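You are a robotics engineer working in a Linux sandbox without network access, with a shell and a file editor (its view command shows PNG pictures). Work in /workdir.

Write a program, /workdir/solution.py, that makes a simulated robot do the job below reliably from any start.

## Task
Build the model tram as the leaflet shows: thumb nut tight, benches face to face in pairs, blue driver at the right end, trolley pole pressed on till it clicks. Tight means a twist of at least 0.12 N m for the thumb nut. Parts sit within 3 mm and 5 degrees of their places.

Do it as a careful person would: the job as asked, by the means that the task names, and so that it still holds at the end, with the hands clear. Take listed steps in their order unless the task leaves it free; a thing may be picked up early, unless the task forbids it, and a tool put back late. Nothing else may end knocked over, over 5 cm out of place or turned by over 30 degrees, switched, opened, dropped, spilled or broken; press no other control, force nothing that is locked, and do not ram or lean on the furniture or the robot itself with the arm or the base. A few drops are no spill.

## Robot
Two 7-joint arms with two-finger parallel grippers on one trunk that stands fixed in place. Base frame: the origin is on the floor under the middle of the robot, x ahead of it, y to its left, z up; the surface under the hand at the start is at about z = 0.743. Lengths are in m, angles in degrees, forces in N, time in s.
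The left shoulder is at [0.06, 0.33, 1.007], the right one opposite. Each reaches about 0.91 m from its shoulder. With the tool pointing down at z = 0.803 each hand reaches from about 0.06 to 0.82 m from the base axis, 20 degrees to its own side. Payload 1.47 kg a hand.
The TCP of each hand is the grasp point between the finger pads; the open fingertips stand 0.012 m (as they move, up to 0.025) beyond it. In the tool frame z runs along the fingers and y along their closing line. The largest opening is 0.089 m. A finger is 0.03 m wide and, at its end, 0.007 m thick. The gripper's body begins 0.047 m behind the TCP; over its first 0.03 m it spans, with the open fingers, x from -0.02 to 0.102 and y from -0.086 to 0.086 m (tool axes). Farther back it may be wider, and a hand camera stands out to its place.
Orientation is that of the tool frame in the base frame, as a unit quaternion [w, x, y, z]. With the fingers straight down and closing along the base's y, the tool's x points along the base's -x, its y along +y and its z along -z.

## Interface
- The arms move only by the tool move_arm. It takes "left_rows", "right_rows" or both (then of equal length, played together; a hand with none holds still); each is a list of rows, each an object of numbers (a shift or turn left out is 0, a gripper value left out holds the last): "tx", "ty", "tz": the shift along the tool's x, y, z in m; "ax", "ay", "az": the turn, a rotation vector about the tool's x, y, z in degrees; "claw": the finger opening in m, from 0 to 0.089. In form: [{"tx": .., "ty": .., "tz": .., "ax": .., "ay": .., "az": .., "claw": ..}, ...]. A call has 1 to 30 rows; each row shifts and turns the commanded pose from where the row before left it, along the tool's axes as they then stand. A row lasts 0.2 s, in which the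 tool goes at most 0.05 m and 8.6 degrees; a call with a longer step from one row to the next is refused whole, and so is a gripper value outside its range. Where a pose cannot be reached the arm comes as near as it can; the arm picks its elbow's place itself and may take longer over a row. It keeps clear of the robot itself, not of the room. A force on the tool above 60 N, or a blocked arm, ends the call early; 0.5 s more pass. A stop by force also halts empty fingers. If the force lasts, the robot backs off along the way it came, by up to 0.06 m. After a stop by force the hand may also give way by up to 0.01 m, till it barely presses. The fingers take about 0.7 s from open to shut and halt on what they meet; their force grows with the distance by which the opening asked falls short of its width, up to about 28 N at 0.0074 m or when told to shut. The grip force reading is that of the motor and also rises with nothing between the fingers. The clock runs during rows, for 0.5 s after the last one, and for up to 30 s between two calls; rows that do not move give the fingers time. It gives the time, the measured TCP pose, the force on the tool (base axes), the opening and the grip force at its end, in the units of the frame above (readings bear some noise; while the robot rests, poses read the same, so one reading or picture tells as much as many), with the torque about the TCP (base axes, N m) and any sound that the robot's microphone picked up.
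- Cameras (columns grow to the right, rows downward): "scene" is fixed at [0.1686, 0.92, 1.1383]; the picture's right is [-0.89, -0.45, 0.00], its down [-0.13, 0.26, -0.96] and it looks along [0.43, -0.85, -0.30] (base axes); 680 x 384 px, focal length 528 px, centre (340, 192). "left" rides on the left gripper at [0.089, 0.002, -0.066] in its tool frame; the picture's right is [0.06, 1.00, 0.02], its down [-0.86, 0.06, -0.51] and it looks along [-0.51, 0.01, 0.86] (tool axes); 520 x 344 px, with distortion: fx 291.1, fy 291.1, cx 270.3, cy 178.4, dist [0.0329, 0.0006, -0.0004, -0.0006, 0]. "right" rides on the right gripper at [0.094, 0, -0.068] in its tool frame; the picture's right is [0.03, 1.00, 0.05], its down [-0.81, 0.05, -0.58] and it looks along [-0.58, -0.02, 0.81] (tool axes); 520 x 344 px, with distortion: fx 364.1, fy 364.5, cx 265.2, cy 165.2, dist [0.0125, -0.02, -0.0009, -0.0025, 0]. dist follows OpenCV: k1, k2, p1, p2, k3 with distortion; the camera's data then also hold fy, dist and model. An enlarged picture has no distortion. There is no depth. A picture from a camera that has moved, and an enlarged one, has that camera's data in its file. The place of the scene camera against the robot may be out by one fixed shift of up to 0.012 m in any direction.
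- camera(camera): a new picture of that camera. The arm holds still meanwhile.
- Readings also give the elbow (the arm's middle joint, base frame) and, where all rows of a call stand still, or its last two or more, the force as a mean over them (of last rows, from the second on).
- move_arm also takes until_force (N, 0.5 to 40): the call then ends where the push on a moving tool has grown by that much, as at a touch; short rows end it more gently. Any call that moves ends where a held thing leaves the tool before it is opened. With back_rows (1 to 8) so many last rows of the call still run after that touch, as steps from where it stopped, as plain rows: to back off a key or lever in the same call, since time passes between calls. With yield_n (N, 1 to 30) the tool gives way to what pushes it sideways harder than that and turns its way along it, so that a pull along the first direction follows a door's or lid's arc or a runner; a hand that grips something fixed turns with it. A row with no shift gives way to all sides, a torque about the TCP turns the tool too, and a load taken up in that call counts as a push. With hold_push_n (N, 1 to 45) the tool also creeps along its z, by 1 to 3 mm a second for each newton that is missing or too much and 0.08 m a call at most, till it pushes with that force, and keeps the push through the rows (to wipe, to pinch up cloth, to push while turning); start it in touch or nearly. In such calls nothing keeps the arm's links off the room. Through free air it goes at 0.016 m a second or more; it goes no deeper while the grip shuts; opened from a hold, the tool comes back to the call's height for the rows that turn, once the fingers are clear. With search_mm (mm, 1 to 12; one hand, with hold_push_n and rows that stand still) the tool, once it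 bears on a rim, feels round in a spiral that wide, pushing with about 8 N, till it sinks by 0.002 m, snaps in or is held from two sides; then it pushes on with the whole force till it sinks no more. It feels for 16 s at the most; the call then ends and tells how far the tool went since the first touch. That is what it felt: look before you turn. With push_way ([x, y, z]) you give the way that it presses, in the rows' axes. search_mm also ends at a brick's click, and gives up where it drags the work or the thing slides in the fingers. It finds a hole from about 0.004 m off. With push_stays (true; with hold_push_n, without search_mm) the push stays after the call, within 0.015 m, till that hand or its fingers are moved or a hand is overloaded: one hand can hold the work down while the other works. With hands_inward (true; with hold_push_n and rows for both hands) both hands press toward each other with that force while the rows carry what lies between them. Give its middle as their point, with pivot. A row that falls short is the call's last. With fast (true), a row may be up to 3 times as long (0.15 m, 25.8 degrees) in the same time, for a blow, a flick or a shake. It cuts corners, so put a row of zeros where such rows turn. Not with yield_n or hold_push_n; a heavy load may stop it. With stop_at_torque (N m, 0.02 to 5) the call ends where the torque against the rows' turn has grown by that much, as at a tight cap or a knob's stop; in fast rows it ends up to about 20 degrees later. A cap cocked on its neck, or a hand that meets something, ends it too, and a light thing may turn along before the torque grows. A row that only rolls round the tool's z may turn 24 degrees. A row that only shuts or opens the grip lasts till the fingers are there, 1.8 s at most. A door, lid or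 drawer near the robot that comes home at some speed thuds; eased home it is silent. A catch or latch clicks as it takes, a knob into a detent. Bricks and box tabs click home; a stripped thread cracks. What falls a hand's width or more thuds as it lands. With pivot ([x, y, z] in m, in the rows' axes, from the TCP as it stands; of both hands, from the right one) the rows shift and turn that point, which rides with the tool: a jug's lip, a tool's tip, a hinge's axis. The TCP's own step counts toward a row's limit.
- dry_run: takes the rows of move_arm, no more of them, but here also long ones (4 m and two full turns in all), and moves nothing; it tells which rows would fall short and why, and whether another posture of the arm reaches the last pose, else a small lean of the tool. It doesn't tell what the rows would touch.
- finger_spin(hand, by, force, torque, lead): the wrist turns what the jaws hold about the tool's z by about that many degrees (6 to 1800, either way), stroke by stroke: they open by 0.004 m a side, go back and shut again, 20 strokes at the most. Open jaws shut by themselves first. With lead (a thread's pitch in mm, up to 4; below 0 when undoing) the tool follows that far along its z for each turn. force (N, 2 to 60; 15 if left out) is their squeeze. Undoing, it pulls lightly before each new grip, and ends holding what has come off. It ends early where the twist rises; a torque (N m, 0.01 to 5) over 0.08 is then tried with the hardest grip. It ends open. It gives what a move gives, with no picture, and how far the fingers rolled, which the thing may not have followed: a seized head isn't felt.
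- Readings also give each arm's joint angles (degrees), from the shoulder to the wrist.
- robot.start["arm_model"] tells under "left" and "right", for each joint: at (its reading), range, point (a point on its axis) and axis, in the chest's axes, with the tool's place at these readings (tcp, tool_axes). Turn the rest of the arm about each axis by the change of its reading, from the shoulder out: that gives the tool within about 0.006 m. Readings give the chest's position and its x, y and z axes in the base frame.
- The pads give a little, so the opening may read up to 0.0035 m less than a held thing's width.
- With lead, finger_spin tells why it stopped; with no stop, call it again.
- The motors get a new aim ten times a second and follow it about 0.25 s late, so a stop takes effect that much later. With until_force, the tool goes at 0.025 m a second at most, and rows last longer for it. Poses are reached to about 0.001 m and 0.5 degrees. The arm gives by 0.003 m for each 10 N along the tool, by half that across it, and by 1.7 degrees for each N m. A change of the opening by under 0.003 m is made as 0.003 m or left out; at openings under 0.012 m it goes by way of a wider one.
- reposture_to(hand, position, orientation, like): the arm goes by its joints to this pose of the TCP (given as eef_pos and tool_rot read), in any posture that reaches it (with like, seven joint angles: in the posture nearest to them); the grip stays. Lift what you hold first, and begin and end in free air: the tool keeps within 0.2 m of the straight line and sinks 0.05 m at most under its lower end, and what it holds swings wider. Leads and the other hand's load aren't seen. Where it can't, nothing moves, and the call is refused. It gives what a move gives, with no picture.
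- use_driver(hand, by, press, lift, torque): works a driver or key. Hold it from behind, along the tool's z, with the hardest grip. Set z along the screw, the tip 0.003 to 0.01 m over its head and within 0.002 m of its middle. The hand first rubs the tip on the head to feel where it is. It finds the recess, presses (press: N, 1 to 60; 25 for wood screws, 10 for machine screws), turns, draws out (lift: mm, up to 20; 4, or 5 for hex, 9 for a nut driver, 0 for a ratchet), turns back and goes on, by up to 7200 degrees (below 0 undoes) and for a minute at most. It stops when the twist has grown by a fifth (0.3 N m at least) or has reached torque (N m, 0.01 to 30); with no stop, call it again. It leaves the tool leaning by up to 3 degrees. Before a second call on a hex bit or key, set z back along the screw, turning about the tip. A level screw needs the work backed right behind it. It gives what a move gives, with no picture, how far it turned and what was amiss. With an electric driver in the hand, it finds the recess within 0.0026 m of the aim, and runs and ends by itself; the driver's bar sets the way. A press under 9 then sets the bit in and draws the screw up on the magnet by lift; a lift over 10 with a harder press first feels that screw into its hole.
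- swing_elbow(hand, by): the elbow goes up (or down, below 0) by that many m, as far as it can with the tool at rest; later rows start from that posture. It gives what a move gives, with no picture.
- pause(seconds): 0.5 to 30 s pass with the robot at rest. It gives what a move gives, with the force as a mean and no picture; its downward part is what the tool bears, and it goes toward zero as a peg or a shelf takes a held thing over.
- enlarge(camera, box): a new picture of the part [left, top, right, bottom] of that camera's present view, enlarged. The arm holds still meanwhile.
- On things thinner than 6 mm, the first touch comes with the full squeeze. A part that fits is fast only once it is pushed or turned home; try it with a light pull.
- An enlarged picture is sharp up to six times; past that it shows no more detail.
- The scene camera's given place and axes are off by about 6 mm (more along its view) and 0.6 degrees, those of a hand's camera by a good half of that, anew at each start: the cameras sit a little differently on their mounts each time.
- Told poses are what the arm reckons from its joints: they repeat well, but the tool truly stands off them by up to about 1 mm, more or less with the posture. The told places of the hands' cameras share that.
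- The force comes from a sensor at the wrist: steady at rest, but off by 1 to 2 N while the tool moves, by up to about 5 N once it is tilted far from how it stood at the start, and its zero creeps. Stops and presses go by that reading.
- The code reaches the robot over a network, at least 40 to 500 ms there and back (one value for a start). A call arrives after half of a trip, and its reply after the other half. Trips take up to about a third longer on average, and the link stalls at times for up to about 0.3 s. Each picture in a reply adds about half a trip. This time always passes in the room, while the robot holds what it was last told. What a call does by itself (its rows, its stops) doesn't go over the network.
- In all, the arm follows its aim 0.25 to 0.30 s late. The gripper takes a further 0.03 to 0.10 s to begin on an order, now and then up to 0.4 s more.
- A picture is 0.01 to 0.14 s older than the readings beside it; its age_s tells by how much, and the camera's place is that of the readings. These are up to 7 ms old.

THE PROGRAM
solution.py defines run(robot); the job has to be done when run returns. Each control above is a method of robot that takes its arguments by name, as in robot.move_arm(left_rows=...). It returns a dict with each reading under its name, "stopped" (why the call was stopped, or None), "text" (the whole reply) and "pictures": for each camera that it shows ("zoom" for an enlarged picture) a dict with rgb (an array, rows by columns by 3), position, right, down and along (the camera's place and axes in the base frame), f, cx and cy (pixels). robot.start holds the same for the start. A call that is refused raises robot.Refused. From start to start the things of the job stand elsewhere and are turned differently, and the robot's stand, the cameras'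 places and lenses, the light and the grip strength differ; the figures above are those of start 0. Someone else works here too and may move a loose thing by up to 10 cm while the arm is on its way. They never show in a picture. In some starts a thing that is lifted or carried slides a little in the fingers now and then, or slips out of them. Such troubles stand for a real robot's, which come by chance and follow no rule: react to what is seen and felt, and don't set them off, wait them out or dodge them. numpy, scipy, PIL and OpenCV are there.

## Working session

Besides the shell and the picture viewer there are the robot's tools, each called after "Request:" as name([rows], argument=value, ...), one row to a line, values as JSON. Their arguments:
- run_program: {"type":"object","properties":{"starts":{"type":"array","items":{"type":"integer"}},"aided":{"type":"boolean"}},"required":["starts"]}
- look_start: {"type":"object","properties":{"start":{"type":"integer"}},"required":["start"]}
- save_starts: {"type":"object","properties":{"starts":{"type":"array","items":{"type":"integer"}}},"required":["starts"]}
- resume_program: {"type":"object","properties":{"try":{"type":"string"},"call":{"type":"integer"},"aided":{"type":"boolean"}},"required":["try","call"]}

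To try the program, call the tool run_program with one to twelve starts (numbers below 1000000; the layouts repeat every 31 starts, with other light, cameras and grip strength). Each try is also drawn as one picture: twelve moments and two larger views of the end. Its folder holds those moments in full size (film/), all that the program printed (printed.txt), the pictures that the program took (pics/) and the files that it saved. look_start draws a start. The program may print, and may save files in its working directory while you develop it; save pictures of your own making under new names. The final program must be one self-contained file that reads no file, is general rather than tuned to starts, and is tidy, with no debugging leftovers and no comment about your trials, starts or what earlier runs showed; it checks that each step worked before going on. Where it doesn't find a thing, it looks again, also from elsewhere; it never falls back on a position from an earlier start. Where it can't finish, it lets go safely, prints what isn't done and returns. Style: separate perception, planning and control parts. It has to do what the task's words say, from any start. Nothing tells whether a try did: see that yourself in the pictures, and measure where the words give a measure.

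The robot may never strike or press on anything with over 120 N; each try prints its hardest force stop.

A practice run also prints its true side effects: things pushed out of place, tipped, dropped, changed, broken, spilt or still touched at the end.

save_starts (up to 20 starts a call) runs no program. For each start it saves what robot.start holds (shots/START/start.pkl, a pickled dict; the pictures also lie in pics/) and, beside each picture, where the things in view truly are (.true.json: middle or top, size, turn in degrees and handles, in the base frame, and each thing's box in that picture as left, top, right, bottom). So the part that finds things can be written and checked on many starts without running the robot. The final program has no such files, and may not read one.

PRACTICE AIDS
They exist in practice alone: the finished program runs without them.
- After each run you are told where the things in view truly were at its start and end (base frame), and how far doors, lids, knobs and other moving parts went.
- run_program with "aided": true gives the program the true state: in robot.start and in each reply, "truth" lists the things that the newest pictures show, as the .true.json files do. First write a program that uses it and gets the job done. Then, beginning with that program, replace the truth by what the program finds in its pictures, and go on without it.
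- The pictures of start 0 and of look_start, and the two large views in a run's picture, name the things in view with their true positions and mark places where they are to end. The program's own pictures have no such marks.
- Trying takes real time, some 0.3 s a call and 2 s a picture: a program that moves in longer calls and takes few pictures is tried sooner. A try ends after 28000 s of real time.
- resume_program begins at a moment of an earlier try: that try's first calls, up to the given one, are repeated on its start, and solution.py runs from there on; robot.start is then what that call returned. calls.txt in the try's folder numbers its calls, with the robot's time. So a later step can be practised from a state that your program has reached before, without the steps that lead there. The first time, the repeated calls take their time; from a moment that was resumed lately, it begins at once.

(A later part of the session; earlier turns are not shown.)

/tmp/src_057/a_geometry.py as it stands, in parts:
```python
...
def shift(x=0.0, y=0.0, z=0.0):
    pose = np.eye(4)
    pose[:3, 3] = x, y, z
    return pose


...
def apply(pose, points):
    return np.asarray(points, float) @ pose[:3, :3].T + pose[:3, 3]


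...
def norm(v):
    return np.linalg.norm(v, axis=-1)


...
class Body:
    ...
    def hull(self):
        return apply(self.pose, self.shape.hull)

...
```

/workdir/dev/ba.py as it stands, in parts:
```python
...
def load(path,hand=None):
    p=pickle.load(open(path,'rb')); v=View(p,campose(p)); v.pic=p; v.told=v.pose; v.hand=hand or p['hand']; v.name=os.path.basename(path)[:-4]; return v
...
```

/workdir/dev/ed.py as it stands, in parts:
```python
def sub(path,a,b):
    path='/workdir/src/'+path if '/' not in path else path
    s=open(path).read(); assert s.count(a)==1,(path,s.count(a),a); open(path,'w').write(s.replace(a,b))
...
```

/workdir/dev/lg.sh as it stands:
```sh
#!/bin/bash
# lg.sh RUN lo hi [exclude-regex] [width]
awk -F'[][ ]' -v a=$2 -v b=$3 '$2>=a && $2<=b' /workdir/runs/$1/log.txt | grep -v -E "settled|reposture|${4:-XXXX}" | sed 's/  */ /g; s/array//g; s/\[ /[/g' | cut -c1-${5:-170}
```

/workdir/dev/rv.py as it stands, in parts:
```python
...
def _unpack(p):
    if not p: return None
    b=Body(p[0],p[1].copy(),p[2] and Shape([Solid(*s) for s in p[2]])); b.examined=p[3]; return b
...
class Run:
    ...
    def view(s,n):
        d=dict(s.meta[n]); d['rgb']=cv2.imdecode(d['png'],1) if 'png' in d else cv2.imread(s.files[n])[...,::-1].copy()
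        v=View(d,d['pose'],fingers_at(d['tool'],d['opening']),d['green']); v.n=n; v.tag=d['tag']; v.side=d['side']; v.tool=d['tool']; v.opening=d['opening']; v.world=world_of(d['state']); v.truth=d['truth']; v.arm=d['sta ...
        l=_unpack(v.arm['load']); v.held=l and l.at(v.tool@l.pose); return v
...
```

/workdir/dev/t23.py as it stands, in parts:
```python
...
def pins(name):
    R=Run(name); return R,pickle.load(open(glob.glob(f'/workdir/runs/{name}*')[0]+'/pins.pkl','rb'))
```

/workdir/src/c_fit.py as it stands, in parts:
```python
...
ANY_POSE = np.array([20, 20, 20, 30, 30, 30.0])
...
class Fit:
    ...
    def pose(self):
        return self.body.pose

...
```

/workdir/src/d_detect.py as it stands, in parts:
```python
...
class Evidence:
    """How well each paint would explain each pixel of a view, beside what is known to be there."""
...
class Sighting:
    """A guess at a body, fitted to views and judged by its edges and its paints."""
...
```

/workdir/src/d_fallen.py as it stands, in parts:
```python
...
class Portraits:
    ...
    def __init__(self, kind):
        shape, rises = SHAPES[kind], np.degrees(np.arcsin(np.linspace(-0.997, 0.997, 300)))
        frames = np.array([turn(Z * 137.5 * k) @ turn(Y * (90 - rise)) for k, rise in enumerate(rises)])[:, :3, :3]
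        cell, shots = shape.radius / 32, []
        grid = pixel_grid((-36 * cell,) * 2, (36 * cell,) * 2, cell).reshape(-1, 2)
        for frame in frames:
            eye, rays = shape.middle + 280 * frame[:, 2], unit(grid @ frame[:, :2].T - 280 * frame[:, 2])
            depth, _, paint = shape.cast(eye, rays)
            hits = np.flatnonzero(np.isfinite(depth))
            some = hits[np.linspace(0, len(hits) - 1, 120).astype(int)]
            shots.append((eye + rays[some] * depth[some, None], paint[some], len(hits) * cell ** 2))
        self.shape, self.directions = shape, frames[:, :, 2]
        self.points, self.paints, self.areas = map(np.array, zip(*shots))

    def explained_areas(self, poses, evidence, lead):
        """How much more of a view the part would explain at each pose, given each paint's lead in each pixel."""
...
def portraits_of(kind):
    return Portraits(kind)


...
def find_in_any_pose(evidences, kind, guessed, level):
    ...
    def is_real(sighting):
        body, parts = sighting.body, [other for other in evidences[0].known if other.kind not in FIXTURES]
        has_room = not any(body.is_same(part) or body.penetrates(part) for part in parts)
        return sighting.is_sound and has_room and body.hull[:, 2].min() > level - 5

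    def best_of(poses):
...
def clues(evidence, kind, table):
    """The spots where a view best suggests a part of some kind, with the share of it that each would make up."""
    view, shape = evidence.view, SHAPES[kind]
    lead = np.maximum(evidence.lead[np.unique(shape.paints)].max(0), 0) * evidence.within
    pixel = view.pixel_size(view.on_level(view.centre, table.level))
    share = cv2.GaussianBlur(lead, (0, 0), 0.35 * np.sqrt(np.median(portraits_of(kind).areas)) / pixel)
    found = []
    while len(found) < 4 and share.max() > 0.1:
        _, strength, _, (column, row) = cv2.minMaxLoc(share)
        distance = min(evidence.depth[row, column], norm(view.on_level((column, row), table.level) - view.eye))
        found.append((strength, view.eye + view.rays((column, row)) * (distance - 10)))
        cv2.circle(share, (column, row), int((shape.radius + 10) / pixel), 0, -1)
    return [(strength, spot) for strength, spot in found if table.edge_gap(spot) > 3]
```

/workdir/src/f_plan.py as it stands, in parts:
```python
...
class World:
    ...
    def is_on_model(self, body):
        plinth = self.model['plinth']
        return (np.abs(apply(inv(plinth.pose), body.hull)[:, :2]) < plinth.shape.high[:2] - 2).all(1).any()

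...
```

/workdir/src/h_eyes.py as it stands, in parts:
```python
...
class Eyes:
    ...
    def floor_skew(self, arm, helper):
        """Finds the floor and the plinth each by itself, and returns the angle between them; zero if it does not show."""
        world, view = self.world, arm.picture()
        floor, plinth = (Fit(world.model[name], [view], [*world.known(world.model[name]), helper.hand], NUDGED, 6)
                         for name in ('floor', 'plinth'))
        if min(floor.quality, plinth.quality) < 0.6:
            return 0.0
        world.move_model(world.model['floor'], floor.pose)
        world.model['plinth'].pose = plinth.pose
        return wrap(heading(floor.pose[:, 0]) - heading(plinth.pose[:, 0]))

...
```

View /workdir/dev/v/a.png

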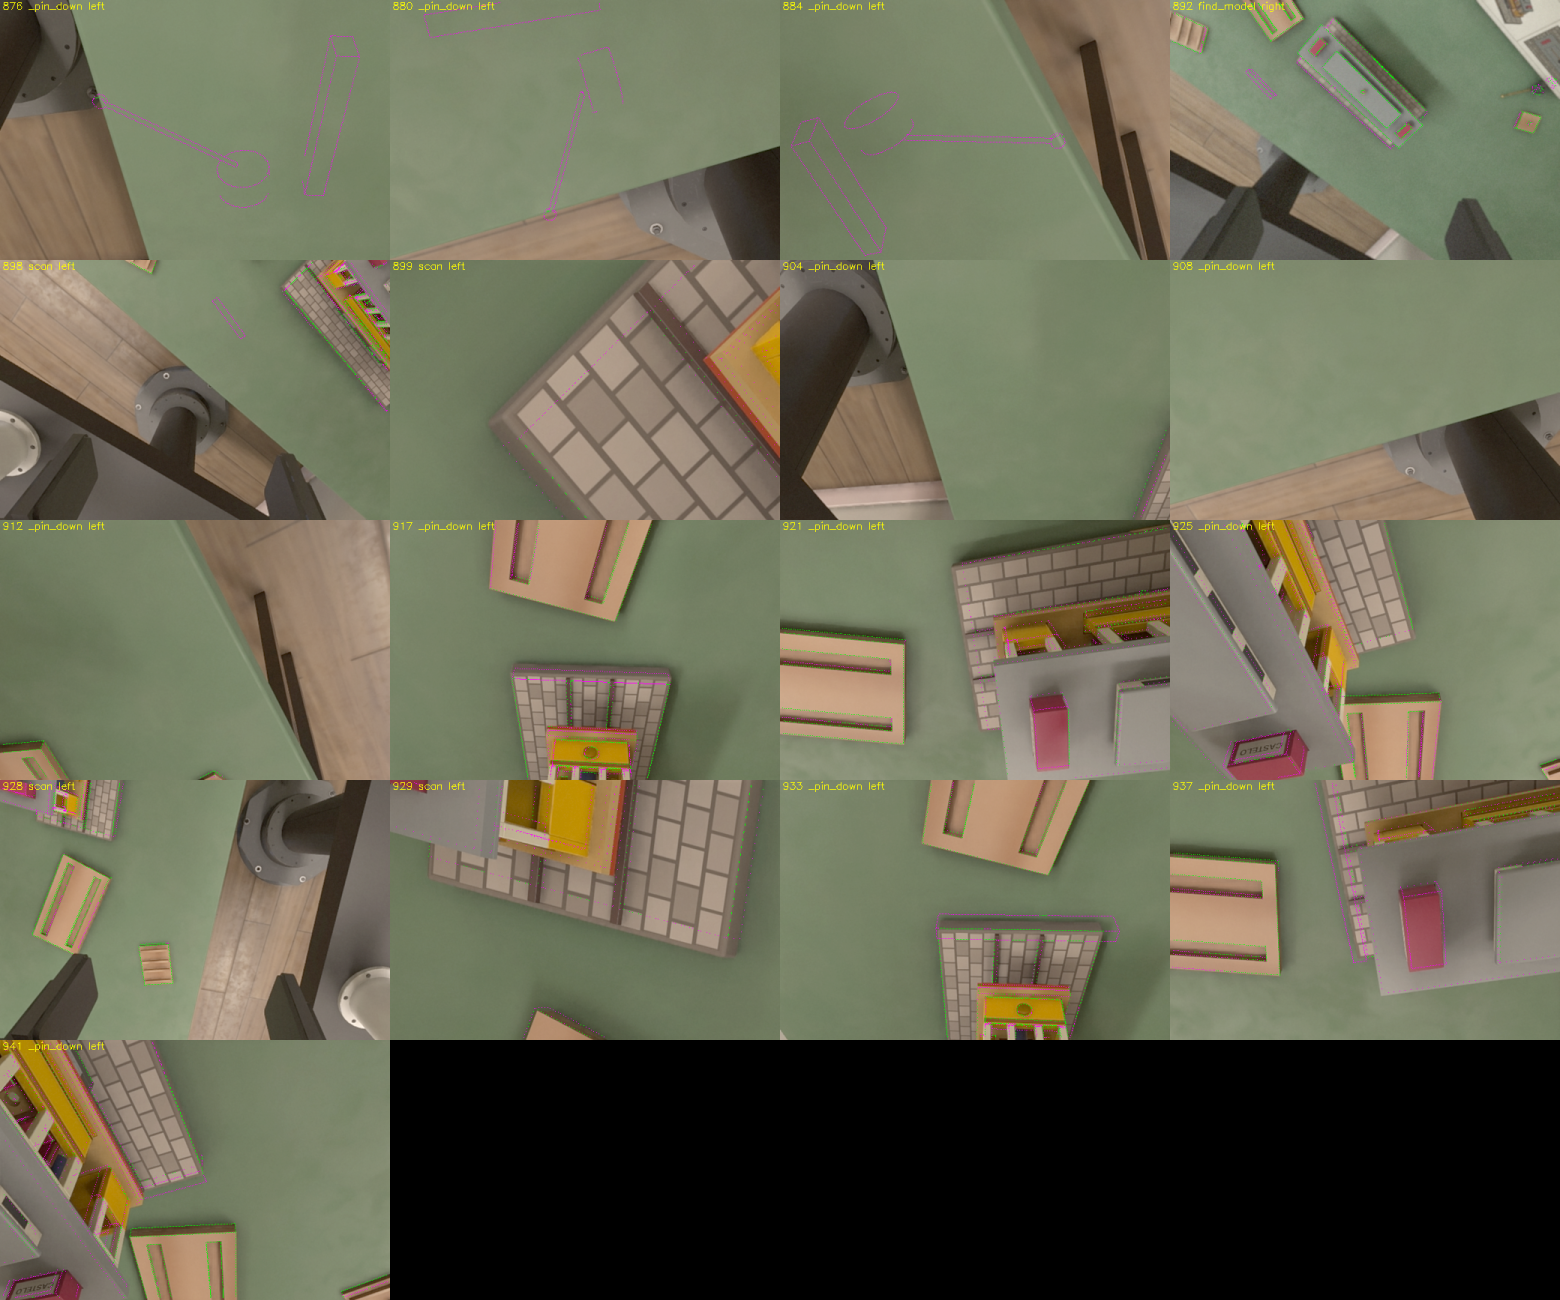

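```bash
cd /workdir/dev && ./lg.sh 060_start170 400 450 'settled|spun|pushed' 160 | head -8; grep -h "fit <genexpr> plinth" ../runs/060_*/log.txt | cut -c1-120; cat > /tmp/e.py <<'E'
from ed import *
sub('h_eyes.py',"""        world.model['plinth'].pose = plinth.pose
""","""        world.model['plinth'].pose = shift(*(floor.pose - plinth.pose)[:2, 3]) @ plinth.pose
""")
E
python3 - < /tmp/e.py; python3 build.py; cat > t56.py <<'E'
# lead share of accepted pins, true or false
from rv import *
from rv import _unpack
from multiprocessing import Pool
NAME={'pole':'trolley pole','box':'destination box','nut':'thumb nut'}
def one(j):
    name,i,(ns,kind,spot,spread,known,res)=j
    R=Run(name); vs=[R.view(n) for n in ns]; b=_unpack(res)
    known=[_unpack(k) for k in known]; ev=[Evidence(v,known) for v in vs]; w=vs[-1].world
    tr=[1000*np.array(o['centre']) for v in vs for o in (v.truth or []) if NAME.get(kind,kind) in o['name']]
    P=portraits_of(kind); sh=[]
    for e in ev:
        sh.append(float(P.explained_areas(b.pose[None],e,e.lead)[0]/np.median(P.areas)))
    s=Sighting(ev,b,ANY_POSE/2)
    return name,i,kind,round(min([norm(t-b.middle) for t in tr],default=999)),np.round(sh,2).tolist(),round(s.paints,2),round(s.fit.quality,2),'plinth' in w.model and bool(w.is_on_model(b))
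if __name__=='__main__':
    jobs=[]
    for d in sorted(glob.glob('/workdir/runs/*/pins.pkl')):
        name=d.split('/')[-2]
        try: R=Run(name)
        except Exception: continue
        for i,p in enumerate(pickle.load(open(d,'rb'))):
            if p[5] is None or not all(n in R.meta for n in p[0]): continue
            pl=[_unpack(k) for k in p[4] if k[0]=='plinth']; b=_unpack(p[5])
            if pl and (np.abs(apply(inv(pl[0].pose),b.middle)[:2])<(170,95)).all(): jobs.append((name,i,p))
    with Pool(2) as p: res=p.map(one,jobs)
    for r in sorted(res,key=lambda r:(r[2],r[3]>5,r[6])): print(*r)
E
OMP_NUM_THREADS=1 OPENBLAS_NUM_THREADS=1 timeout 570 python3 t56.py
```

```text
[434 772s] fit <genexpr> floor q=0.92 n=770 [0.85 -0.41 -0.3 -0. 0. -0.55]
[434 772s] fit <genexpr> plinth q=0.87 n=269 [-0.58 -4.71 -2.18 -0. 0. -0.48]
[434 772s] SKEW -0.54
[450 799s] PLAN bench 1 right bench [398. -354. 752.] cost 0.0 w24 lean 0 up [-0. 0. 1.] seat
[426 726s]     fit <genexpr> plinth q=0.89 n=267 [ 0.21 -6.93 -2.08  0.    0.    0.17]
[413 757s]     fit <genexpr> plinth q=0.82 n=338 [-0.38 -5.93 -1.51 -0.    0.   -2.28]
[371 610s]     fit <genexpr> plinth q=0.84 n=265 [ 1.22  1.8   0.8  -0.   -0.   -1.17]
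[446 841s]     fit <genexpr> plinth q=0.96 n=194 [ 0.57 -1.06 -0.4  -0.    0.   -0.31]
[341 547s]     fit <genexpr> plinth q=0.98 n=185 [ 2.11 -0.82  0.16  0.    0.    1.68]
[349 558s]     fit <genexpr> plinth q=0.77 n=215 [-0.33  0.01  1.72 -0.   -0.    0.23]
[354 564s]     fit <genexpr> plinth q=0.76 n=226 [-1.22  0.1   0.22 -0.   -0.    0.44]
[434 772s]     fit <genexpr> plinth q=0.87 n=269 [-0.58 -4.71 -2.18 -0.    0.   -0.48]
[378 594s]     fit <genexpr> plinth q=0.92 n=260 [-1.45  7.62 -2.35  0.    0.    0.55]
[373 667s]     fit <genexpr> plinth q=0.91 n=241 [-0.85  4.56 -1.9   0.    0.    0.14]
[556 1098s]     fit <genexpr> plinth q=0.81 n=237 [ 0.83 -2.61 -0.32 -0.    0.   -1.36]
[564 1112s]     fit <genexpr> plinth q=0.94 n=210 [-0.44  0.08 -2.39  0.    0.   -0.44]
[398 792s]     fit <genexpr> plinth q=0.95 n=203 [ 1.47  0.66  0.54 -0.   -0.   -2.28]
[394 611s]     fit <genexpr> plinth q=0.91 n=276 [ 0.09 -2.01  0.34 -0.    0.   -1.62]
[402 622s]     fit <genexpr> plinth q=0.94 n=221 [ 1.29  1.26  0.06 -0.    0.    0.3 ]
[407 627s]     fit <genexpr> plinth q=0.91 n=223 [ 0.04 -0.47  0.24 -0.    0.    0.14]
[416 695s]     fit <genexpr> plinth q=0.90 n=260 [-1.07 -2.86  0.16 -0.    0.   -1.75]
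3239 lines
045_start22 1 bench 1 [0.67, 1.09, 1.17] 0.92 0.64 True
046_start106 11 bench 2 [1.13, 1.17, 1.06] 0.96 0.69 False
045_start22 0 bench 1 [0.34, 0.12, 0.76] 0.94 0.7 True
046_start20 12 bench 2 [0.78, 0.77, 0.81] 0.81 0.7 False
043_start15 2 bench 0 [0.13, 0.06, 0.19] 0.98 0.71 True
046_start29 2 bench 1 [0.15, 0.38, 0.31] 0.97 0.72 True
043_start17 2 bench 0 [0.22, 0.09, 0.45] 0.97 0.75 True
045_start24 5 bench 1 [1.05, 0.91, 0.86] 0.95 0.79 False
046_start110 14 bench 1 [0.26, 0.05, 0.16] 0.99 0.79 True
043_start18 3 bench 0 [0.17, 0.13, 0.23] 0.99 0.8 True
043_start14 1 bench 9 [-0.04, 0.01, -0.03] 0.95 0.39 True
056_start132 0 box 0 [0.9, 0.75, 0.86] 0.95 0.86 True
059_start160 2 box 999 [0.92, 0.98, 0.7] 0.97 0.77 True
043_start15 7 box 999 [0.96, 0.93, 0.91] 0.95 0.89 False
046_start20 26 cab 2 [1.04, 1.08, 0.89] 0.89 0.73 False
043_start15 6 cab 2 [0.71, 0.54, 0.86] 0.93 0.77 False
051_start127 10 cab 1 [0.21, -0.03, -0.11] 0.94 0.8 True
045_start23 5 cab 2 [0.75, 0.95, 0.77] 0.91 0.81 True
045_start29 13 cab 1 [0.14, 0.78, 0.71] 0.83 0.81 True
051_start132 4 cab 12 [0.02, -0.13, 0.15] 0.86 0.44 True
043_start15 3 driver 1 [0.92, 0.9, 0.92] 0.9 0.75 False
045_start19 4 driver 2 [0.34, 0.27, 0.54] 0.91 0.75 True
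043_start17 3 driver 1 [0.58, 0.58, 0.88] 0.96 0.78 True
043_start17 4 driver 1 [0.65, 0.74, 0.86] 0.96 0.8 True
046_start110 16 driver 1 [0.65, 0.41, 0.72] 0.94 0.83 True
043_start16 4 driver 1 [0.69, 0.45, 0.65] 0.91 0.84 False
046_start104 0 floor 2 [1.09, 0.98, 1.05] 0.95 0.87 True
046_start104 2 floor 1 [1.17, 1.02, 0.92] 0.94 0.94 True
046_start104 3 floor 1 [1.17, 1.0, 0.89] 0.94 0.94 True
046_start104 1 floor 1 [1.11, 0.88, 0.9] 0.93 0.95 True
050_start104 0 floor 1 [1.17, 0.98, 0.91] 0.94 0.95 True
045_start25 0 nut 999 [0.95, 0.7, 0.51] 0.8 0.6 True
045_start25 1 nut 999 [0.82, 0.63, 0.75] 0.88 0.67 False
046_start101 2 nut 999 [0.58, 0.73, 0.69] 0.94 0.77 True
039_start36 0 nut 999 [0.66, 0.08, 0.73] 0.95 0.82 True
046_start29 1 nut 999 [1.03, 0.83, 1.04] 0.85 0.88 False
046_start109 7 passenger 1 [0.06, 0.07, 0.14] 0.95 0.72 True
046_start109 3 passenger 0 [0.08, 0.06, 0.09] 0.95 0.74 True
059_start141 0 passenger 0 [0.66, 0.75, 0.49] 0.85 0.74 False
046_start109 5 passenger 1 [0.04, 0.07, 0.18] 0.96 0.76 True
039_start8 1 passenger 77 [-0.06, -0.06, -0.13] 0.92 0.41 True
062_start141 26 pole 999 [-0.1, 0.0, 0.0] 0.78 0.5 False
062_start141 12 pole 999 [-0.01, -0.14, -0.12] 0.74 0.54 True
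062_start141 13 pole 999 [-0.14, -0.1, -0.17] 0.69 0.54 True
060_start170 3 pole 999 [-0.21, -0.12, -0.1] 0.74 0.56 True
062_start141 43 pole 124 [0.07, 0.1, -0.18] 0.72 0.57 True
051_start127 6 pole 999 [0.55, 0.71, 0.75] 0.87 0.83 True
051_start127 4 pole 999 [0.49, 0.56, 0.7] 0.84 0.85 True
051_start127 5 pole 999 [0.42, 0.58, 0.68] 0.85 0.85 True
059_start148 8 pole 999 [0.17, 0.21, 0.31] 0.95 0.85 True
059_start154 1 roof 0 [0.34, 0.22, 0.26] 0.94 0.85 True
046_start109 11 side 2 [1.17, 1.22, 0.22] 0.86 0.68 True
046_start109 15 side 2 [1.17, 1.24, 0.2] 0.87 0.68 True
046_start109 13 side 2 [1.17, 1.22, 0.22] 0.87 0.7 True
046_start109 14 side 3 [1.21, 1.23, 0.18] 0.88 0.72 True
046_start109 10 side 3 [1.2, 1.2, 0.19] 0.89 0.75 True
043_start17 6 side 1 [1.2, 1.21, 1.0] 0.91 0.78 True
046_start109 12 side 3 [1.21, 1.23, 0.19] 0.89 0.78 True
043_start17 7 side 1 [1.22, 1.21, 1.0] 0.9 0.79 True
046_start110 17 side 1 [0.4, 0.74, 0.33] 0.93 0.81 True
043_start15 5 side 1 [0.7, 0.56, 0.66] 0.91 0.82 True
051_start127 27 side 1 [0.08, 0.56, 0.11] 0.91 0.84 True
051_start127 28 side 0 [0.09, 0.43, 0.33] 0.92 0.84 True
051_start132 2 side 18 [-0.08, -0.05, 0.07] 0.9 0.54 True
051_start128 1 side 19 [-0.08, -0.03, 0.09] 0.9 0.67 True
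045_start20 1 truck 1 [0.82, 0.57, 0.52] 0.87 0.85 True
046_start110 0 truck 1 [0.7, 0.99, 0.81] 0.86 0.86 True
057_start141 0 truck 12 [0.03, 0.0, 0.04] 0.9 0.47 True
045_start23 0 wheelset 1 [0.46, 0.65, 0.47] 0.73 0.58 False
046_start107 6 wheelset 1 [0.69, 0.6, 0.71] 0.8 0.62 False
045_start23 1 wheelset 1 [0.5, 0.64, 0.47] 0.7 0.64 False
046_start106 4 wheelset 1 [0.06, 0.02, 0.01] 0.96 0.7 True
046_start103 0 wheelset 1 [0.72, 0.65, 0.72] 0.81 0.71 False
046_start20 0 wheelset 1 [0.71, 0.81, 0.59] 0.81 0.72 True
045_start29 0 wheelset 0 [0.63, 0.52, 0.71] 0.75 0.74 False
046_start107 22 wheelset 1 [0.1, 0.08, 0.07] 0.96 0.75 True
045_start28 0 wheelset 1 [0.11, 0.11, 0.21] 0.92 0.78 True
045_start30 3 wheelset 1 [0.05, 0.03, 0.06] 0.95 0.79 True
057_start140 2 wheelset 0 [0.07, 0.02, 0.11] 0.88 0.79 True
```

```bash
cd /workdir/dev && cat > /tmp/e.py <<'E'
from ed import *
sub('d_fallen.py',"""        return sighting.is_sound and has_room and body.hull[:, 2].min() > level - 5
""","""        news = np.mean([portraits_of(kind).explained_areas(body.pose[None], evidence, evidence.lead) for evidence in evidences])
        stands_out = sighting.fit.quality + news / portraits_of(kind).usual_area > 0.69
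        return sighting.is_sound and stands_out and has_room and body.hull[:, 2].min() > level - 5
""")
sub('d_fallen.py',"""        self.points, self.paints, self.areas = map(np.array, zip(*shots))
""","""        self.points, self.paints, self.areas = map(np.array, zip(*shots))
        self.usual_area = np.median(self.areas)
""")
sub('d_fallen.py',"np.sqrt(np.median(portraits_of(kind).areas))","np.sqrt(portraits_of(kind).usual_area)")
E
python3 - < /tmp/e.py; cd ..; python3 dev/build.py dev/log.py; cp -r src /tmp/src_064; dev/lg.sh 060_start167 537 610 'settled|slipped in' 170 | head -50
```

```text
3340 lines
[537 895s] PLAN driver left driver [600. -120. 758.] cost 0.2 w12 lean 0 up [0. 0. 1.] seat
[544 908s] fit _fit_or_forget driver q=0.82 n=399 [0.86 -1.98 -0.14 -0. -0. -0. ]
[548 916s] grasp 12.0/12 [-0.04 0. 0.5 -0. 0.08 -0. ] [0.5 1.1 -0.4]
[553 922s] fit check_load driver q=0.82 n=348 [-0.42 -0.63 0.15 -0.06 -0.23 -0.01]
[553 922s] fit check_load driver q=0.83 n=346 [-0.76 -0.6 0.44 -0.06 -0.01 0. ]
[553 922s] fit line_up floor q=0.85 n=489 [0.09 -0.13 -0.11 -0. -0. -0.27]
[557 927s] fit check_load driver q=0.82 n=390 [0.17 -0.2 -0.12 -0.03 0.02 -0. ]
[557 927s] fit check_load driver q=0.84 n=383 [0.35 -0.21 -0.27 -0.02 -0.1 -0.01]
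[557 927s] fit line_up floor q=0.82 n=437 [-0.31 -0.18 -0.58 -0. -0. 0.04]
[559 931s] felt True 2.65 above goal; xy [0.14 -0.08] F [-0.6 0.5 -0.1]
[561 936s] felt True 8.60 above goal; xy [0.04 0.88] F [0.2 -0.4 0.6]
[561 936s] HEIGHT driver 3.58 F [0.2 -0.4 0.6] T [-0.16 0.02 0.01] off [0.98 0.3 3.58]
[563 939s] HEIGHT driver 11.16 F [0.3 0.9 -0.4] T [-0.11 0.04 0.01] off [0.67 0.3 11.16]
[565 942s] felt False 0.40 above goal; xy [0.06 -0.15] F [2. 0.3 -0.3]
[566 943s] RIM driver [0. 0. 0.]
[568 943s] fit check_load driver q=0.80 n=377 [0.22 0.24 -0.02 -0.14 0.04 -0. ]
[568 943s] fit check_load driver q=0.80 n=384 [0.21 0.26 -0.01 -0.25 0.04 0. ]
[568 943s] fit line_up floor q=0.68 n=314 [1.36 1.55 0.05 0. 0. 0.06]
[570 948s] felt True 3.47 above goal; xy [0.46 0.17] F [-0.5 0.8 -0.2]
[572 953s] felt True 9.58 above goal; xy [-0.19 2.66] F [0.1 1.4 0.7]
[572 953s] HEIGHT driver 4.57 F [0.1 1.4 0.7] T [-0.14 0. 0.02] off [2.54 0.57 4.57]
[575 954s] fit check_load driver q=0.82 n=408 [-0.33 0.01 0.02 0.11 -0.1 0.01]
[575 954s] fit check_load driver q=0.82 n=407 [-0.4 0.01 0.09 0.21 -0.04 0.03]
[575 954s] fit line_up floor q=0.70 n=358 [0.61 0.56 -0.05 -0. 0. 0.05]
[577 958s] felt True 3.56 above goal; xy [0.33 -0.38] F [-0.4 0.2 -0.5]
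[579 964s] felt True 9.49 above goal; xy [0.97 2.12] F [0.5 1.2 0.7]
[579 964s] HEIGHT driver 4.49 F [0.5 1.2 0.7] T [-0.1 0.04 0.02] off [3.41 -0.31 4.49]
[582 965s] fit check_load driver q=0.83 n=405 [0.22 -0.26 0.16 -0.04 -0.18 0.01]
[582 965s] fit check_load driver q=0.82 n=400 [0.02 -0.24 0.32 -0.02 -0.05 0.01]
[582 965s] fit line_up floor q=0.38 n=324 [-1.37 -1.41 0.06 0. -0. 0.02]
[584 969s] felt True 3.41 above goal; xy [-0.02 -0.16] F [0. 0.3 0. ]
[586 975s] felt True 9.60 above goal; xy [0.33 1.48] F [0.5 1. 0.8]
[586 975s] HEIGHT driver 4.63 F [0.5 1. 0.8] T [-0.09 0.04 0.03] off [0.28 -0.08 4.63]
[588 977s] HEIGHT driver 12.53 F [0.1 0.9 -0.6] T [-0.12 0.01 0.01] off [-1.1 -0.75 12.53]
[590 981s] felt False -0.30 above goal; xy [-0.42 0.49] F [0.9 2.2 0.1]
[591 982s] RIM driver [0. 0. 0.]
[593 982s] fit check_load driver q=0.78 n=368 [0.11 0.26 0.08 0.17 0.53 0.02]
[593 982s] fit check_load driver q=0.79 n=365 [0.02 0.23 0.19 0.35 0.8 0.06]
[593 982s] fit line_up floor q=0.34 n=304 [-0.16 -0.69 0.11 0. -0. -0.02]
[595 986s] felt True 3.12 above goal; xy [0.04 0.1 ] F [-0.2 0.5 0.1]
[597 992s] felt True 9.49 above goal; xy [0.3 2.35] F [0.3 1.2 0.4]
[597 992s] HEIGHT driver 4.46 F [0.3 1.2 0.4] T [-0.12 0.02 0.02] off [4.72 0.27 4.46]
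[600 993s] fit check_load driver q=0.81 n=411 [-0.43 -0.06 -0.03 0.01 -0.37 -0.01]
[600 993s] fit check_load driver q=0.81 n=413 [-0.39 -0.07 -0.07 0.06 -0.42 -0.02]
[600 993s] fit line_up floor q=0.36 n=332 [-0.9 -0.12 0.13 0. -0. -0.02]
[602 997s] felt True 2.88 above goal; xy [-0.18 0.78] F [-0.3 0.2 -0.2]
[604 1002s] felt True 9.48 above goal; xy [1.57 1.02] F [0.3 1.5 0.4]
[604 1002s] HEIGHT driver 4.45 F [0.3 1.5 0.4] T [-0.18 0.02 0.02] off [-0.69 -1.16 4.45]
[605 1003s] SETBACK the driver does not go in 1
[610 1018s] felt True 4.18 above goal; xy [0.6 0.1] F [-0.2 0.9 0.3]
```

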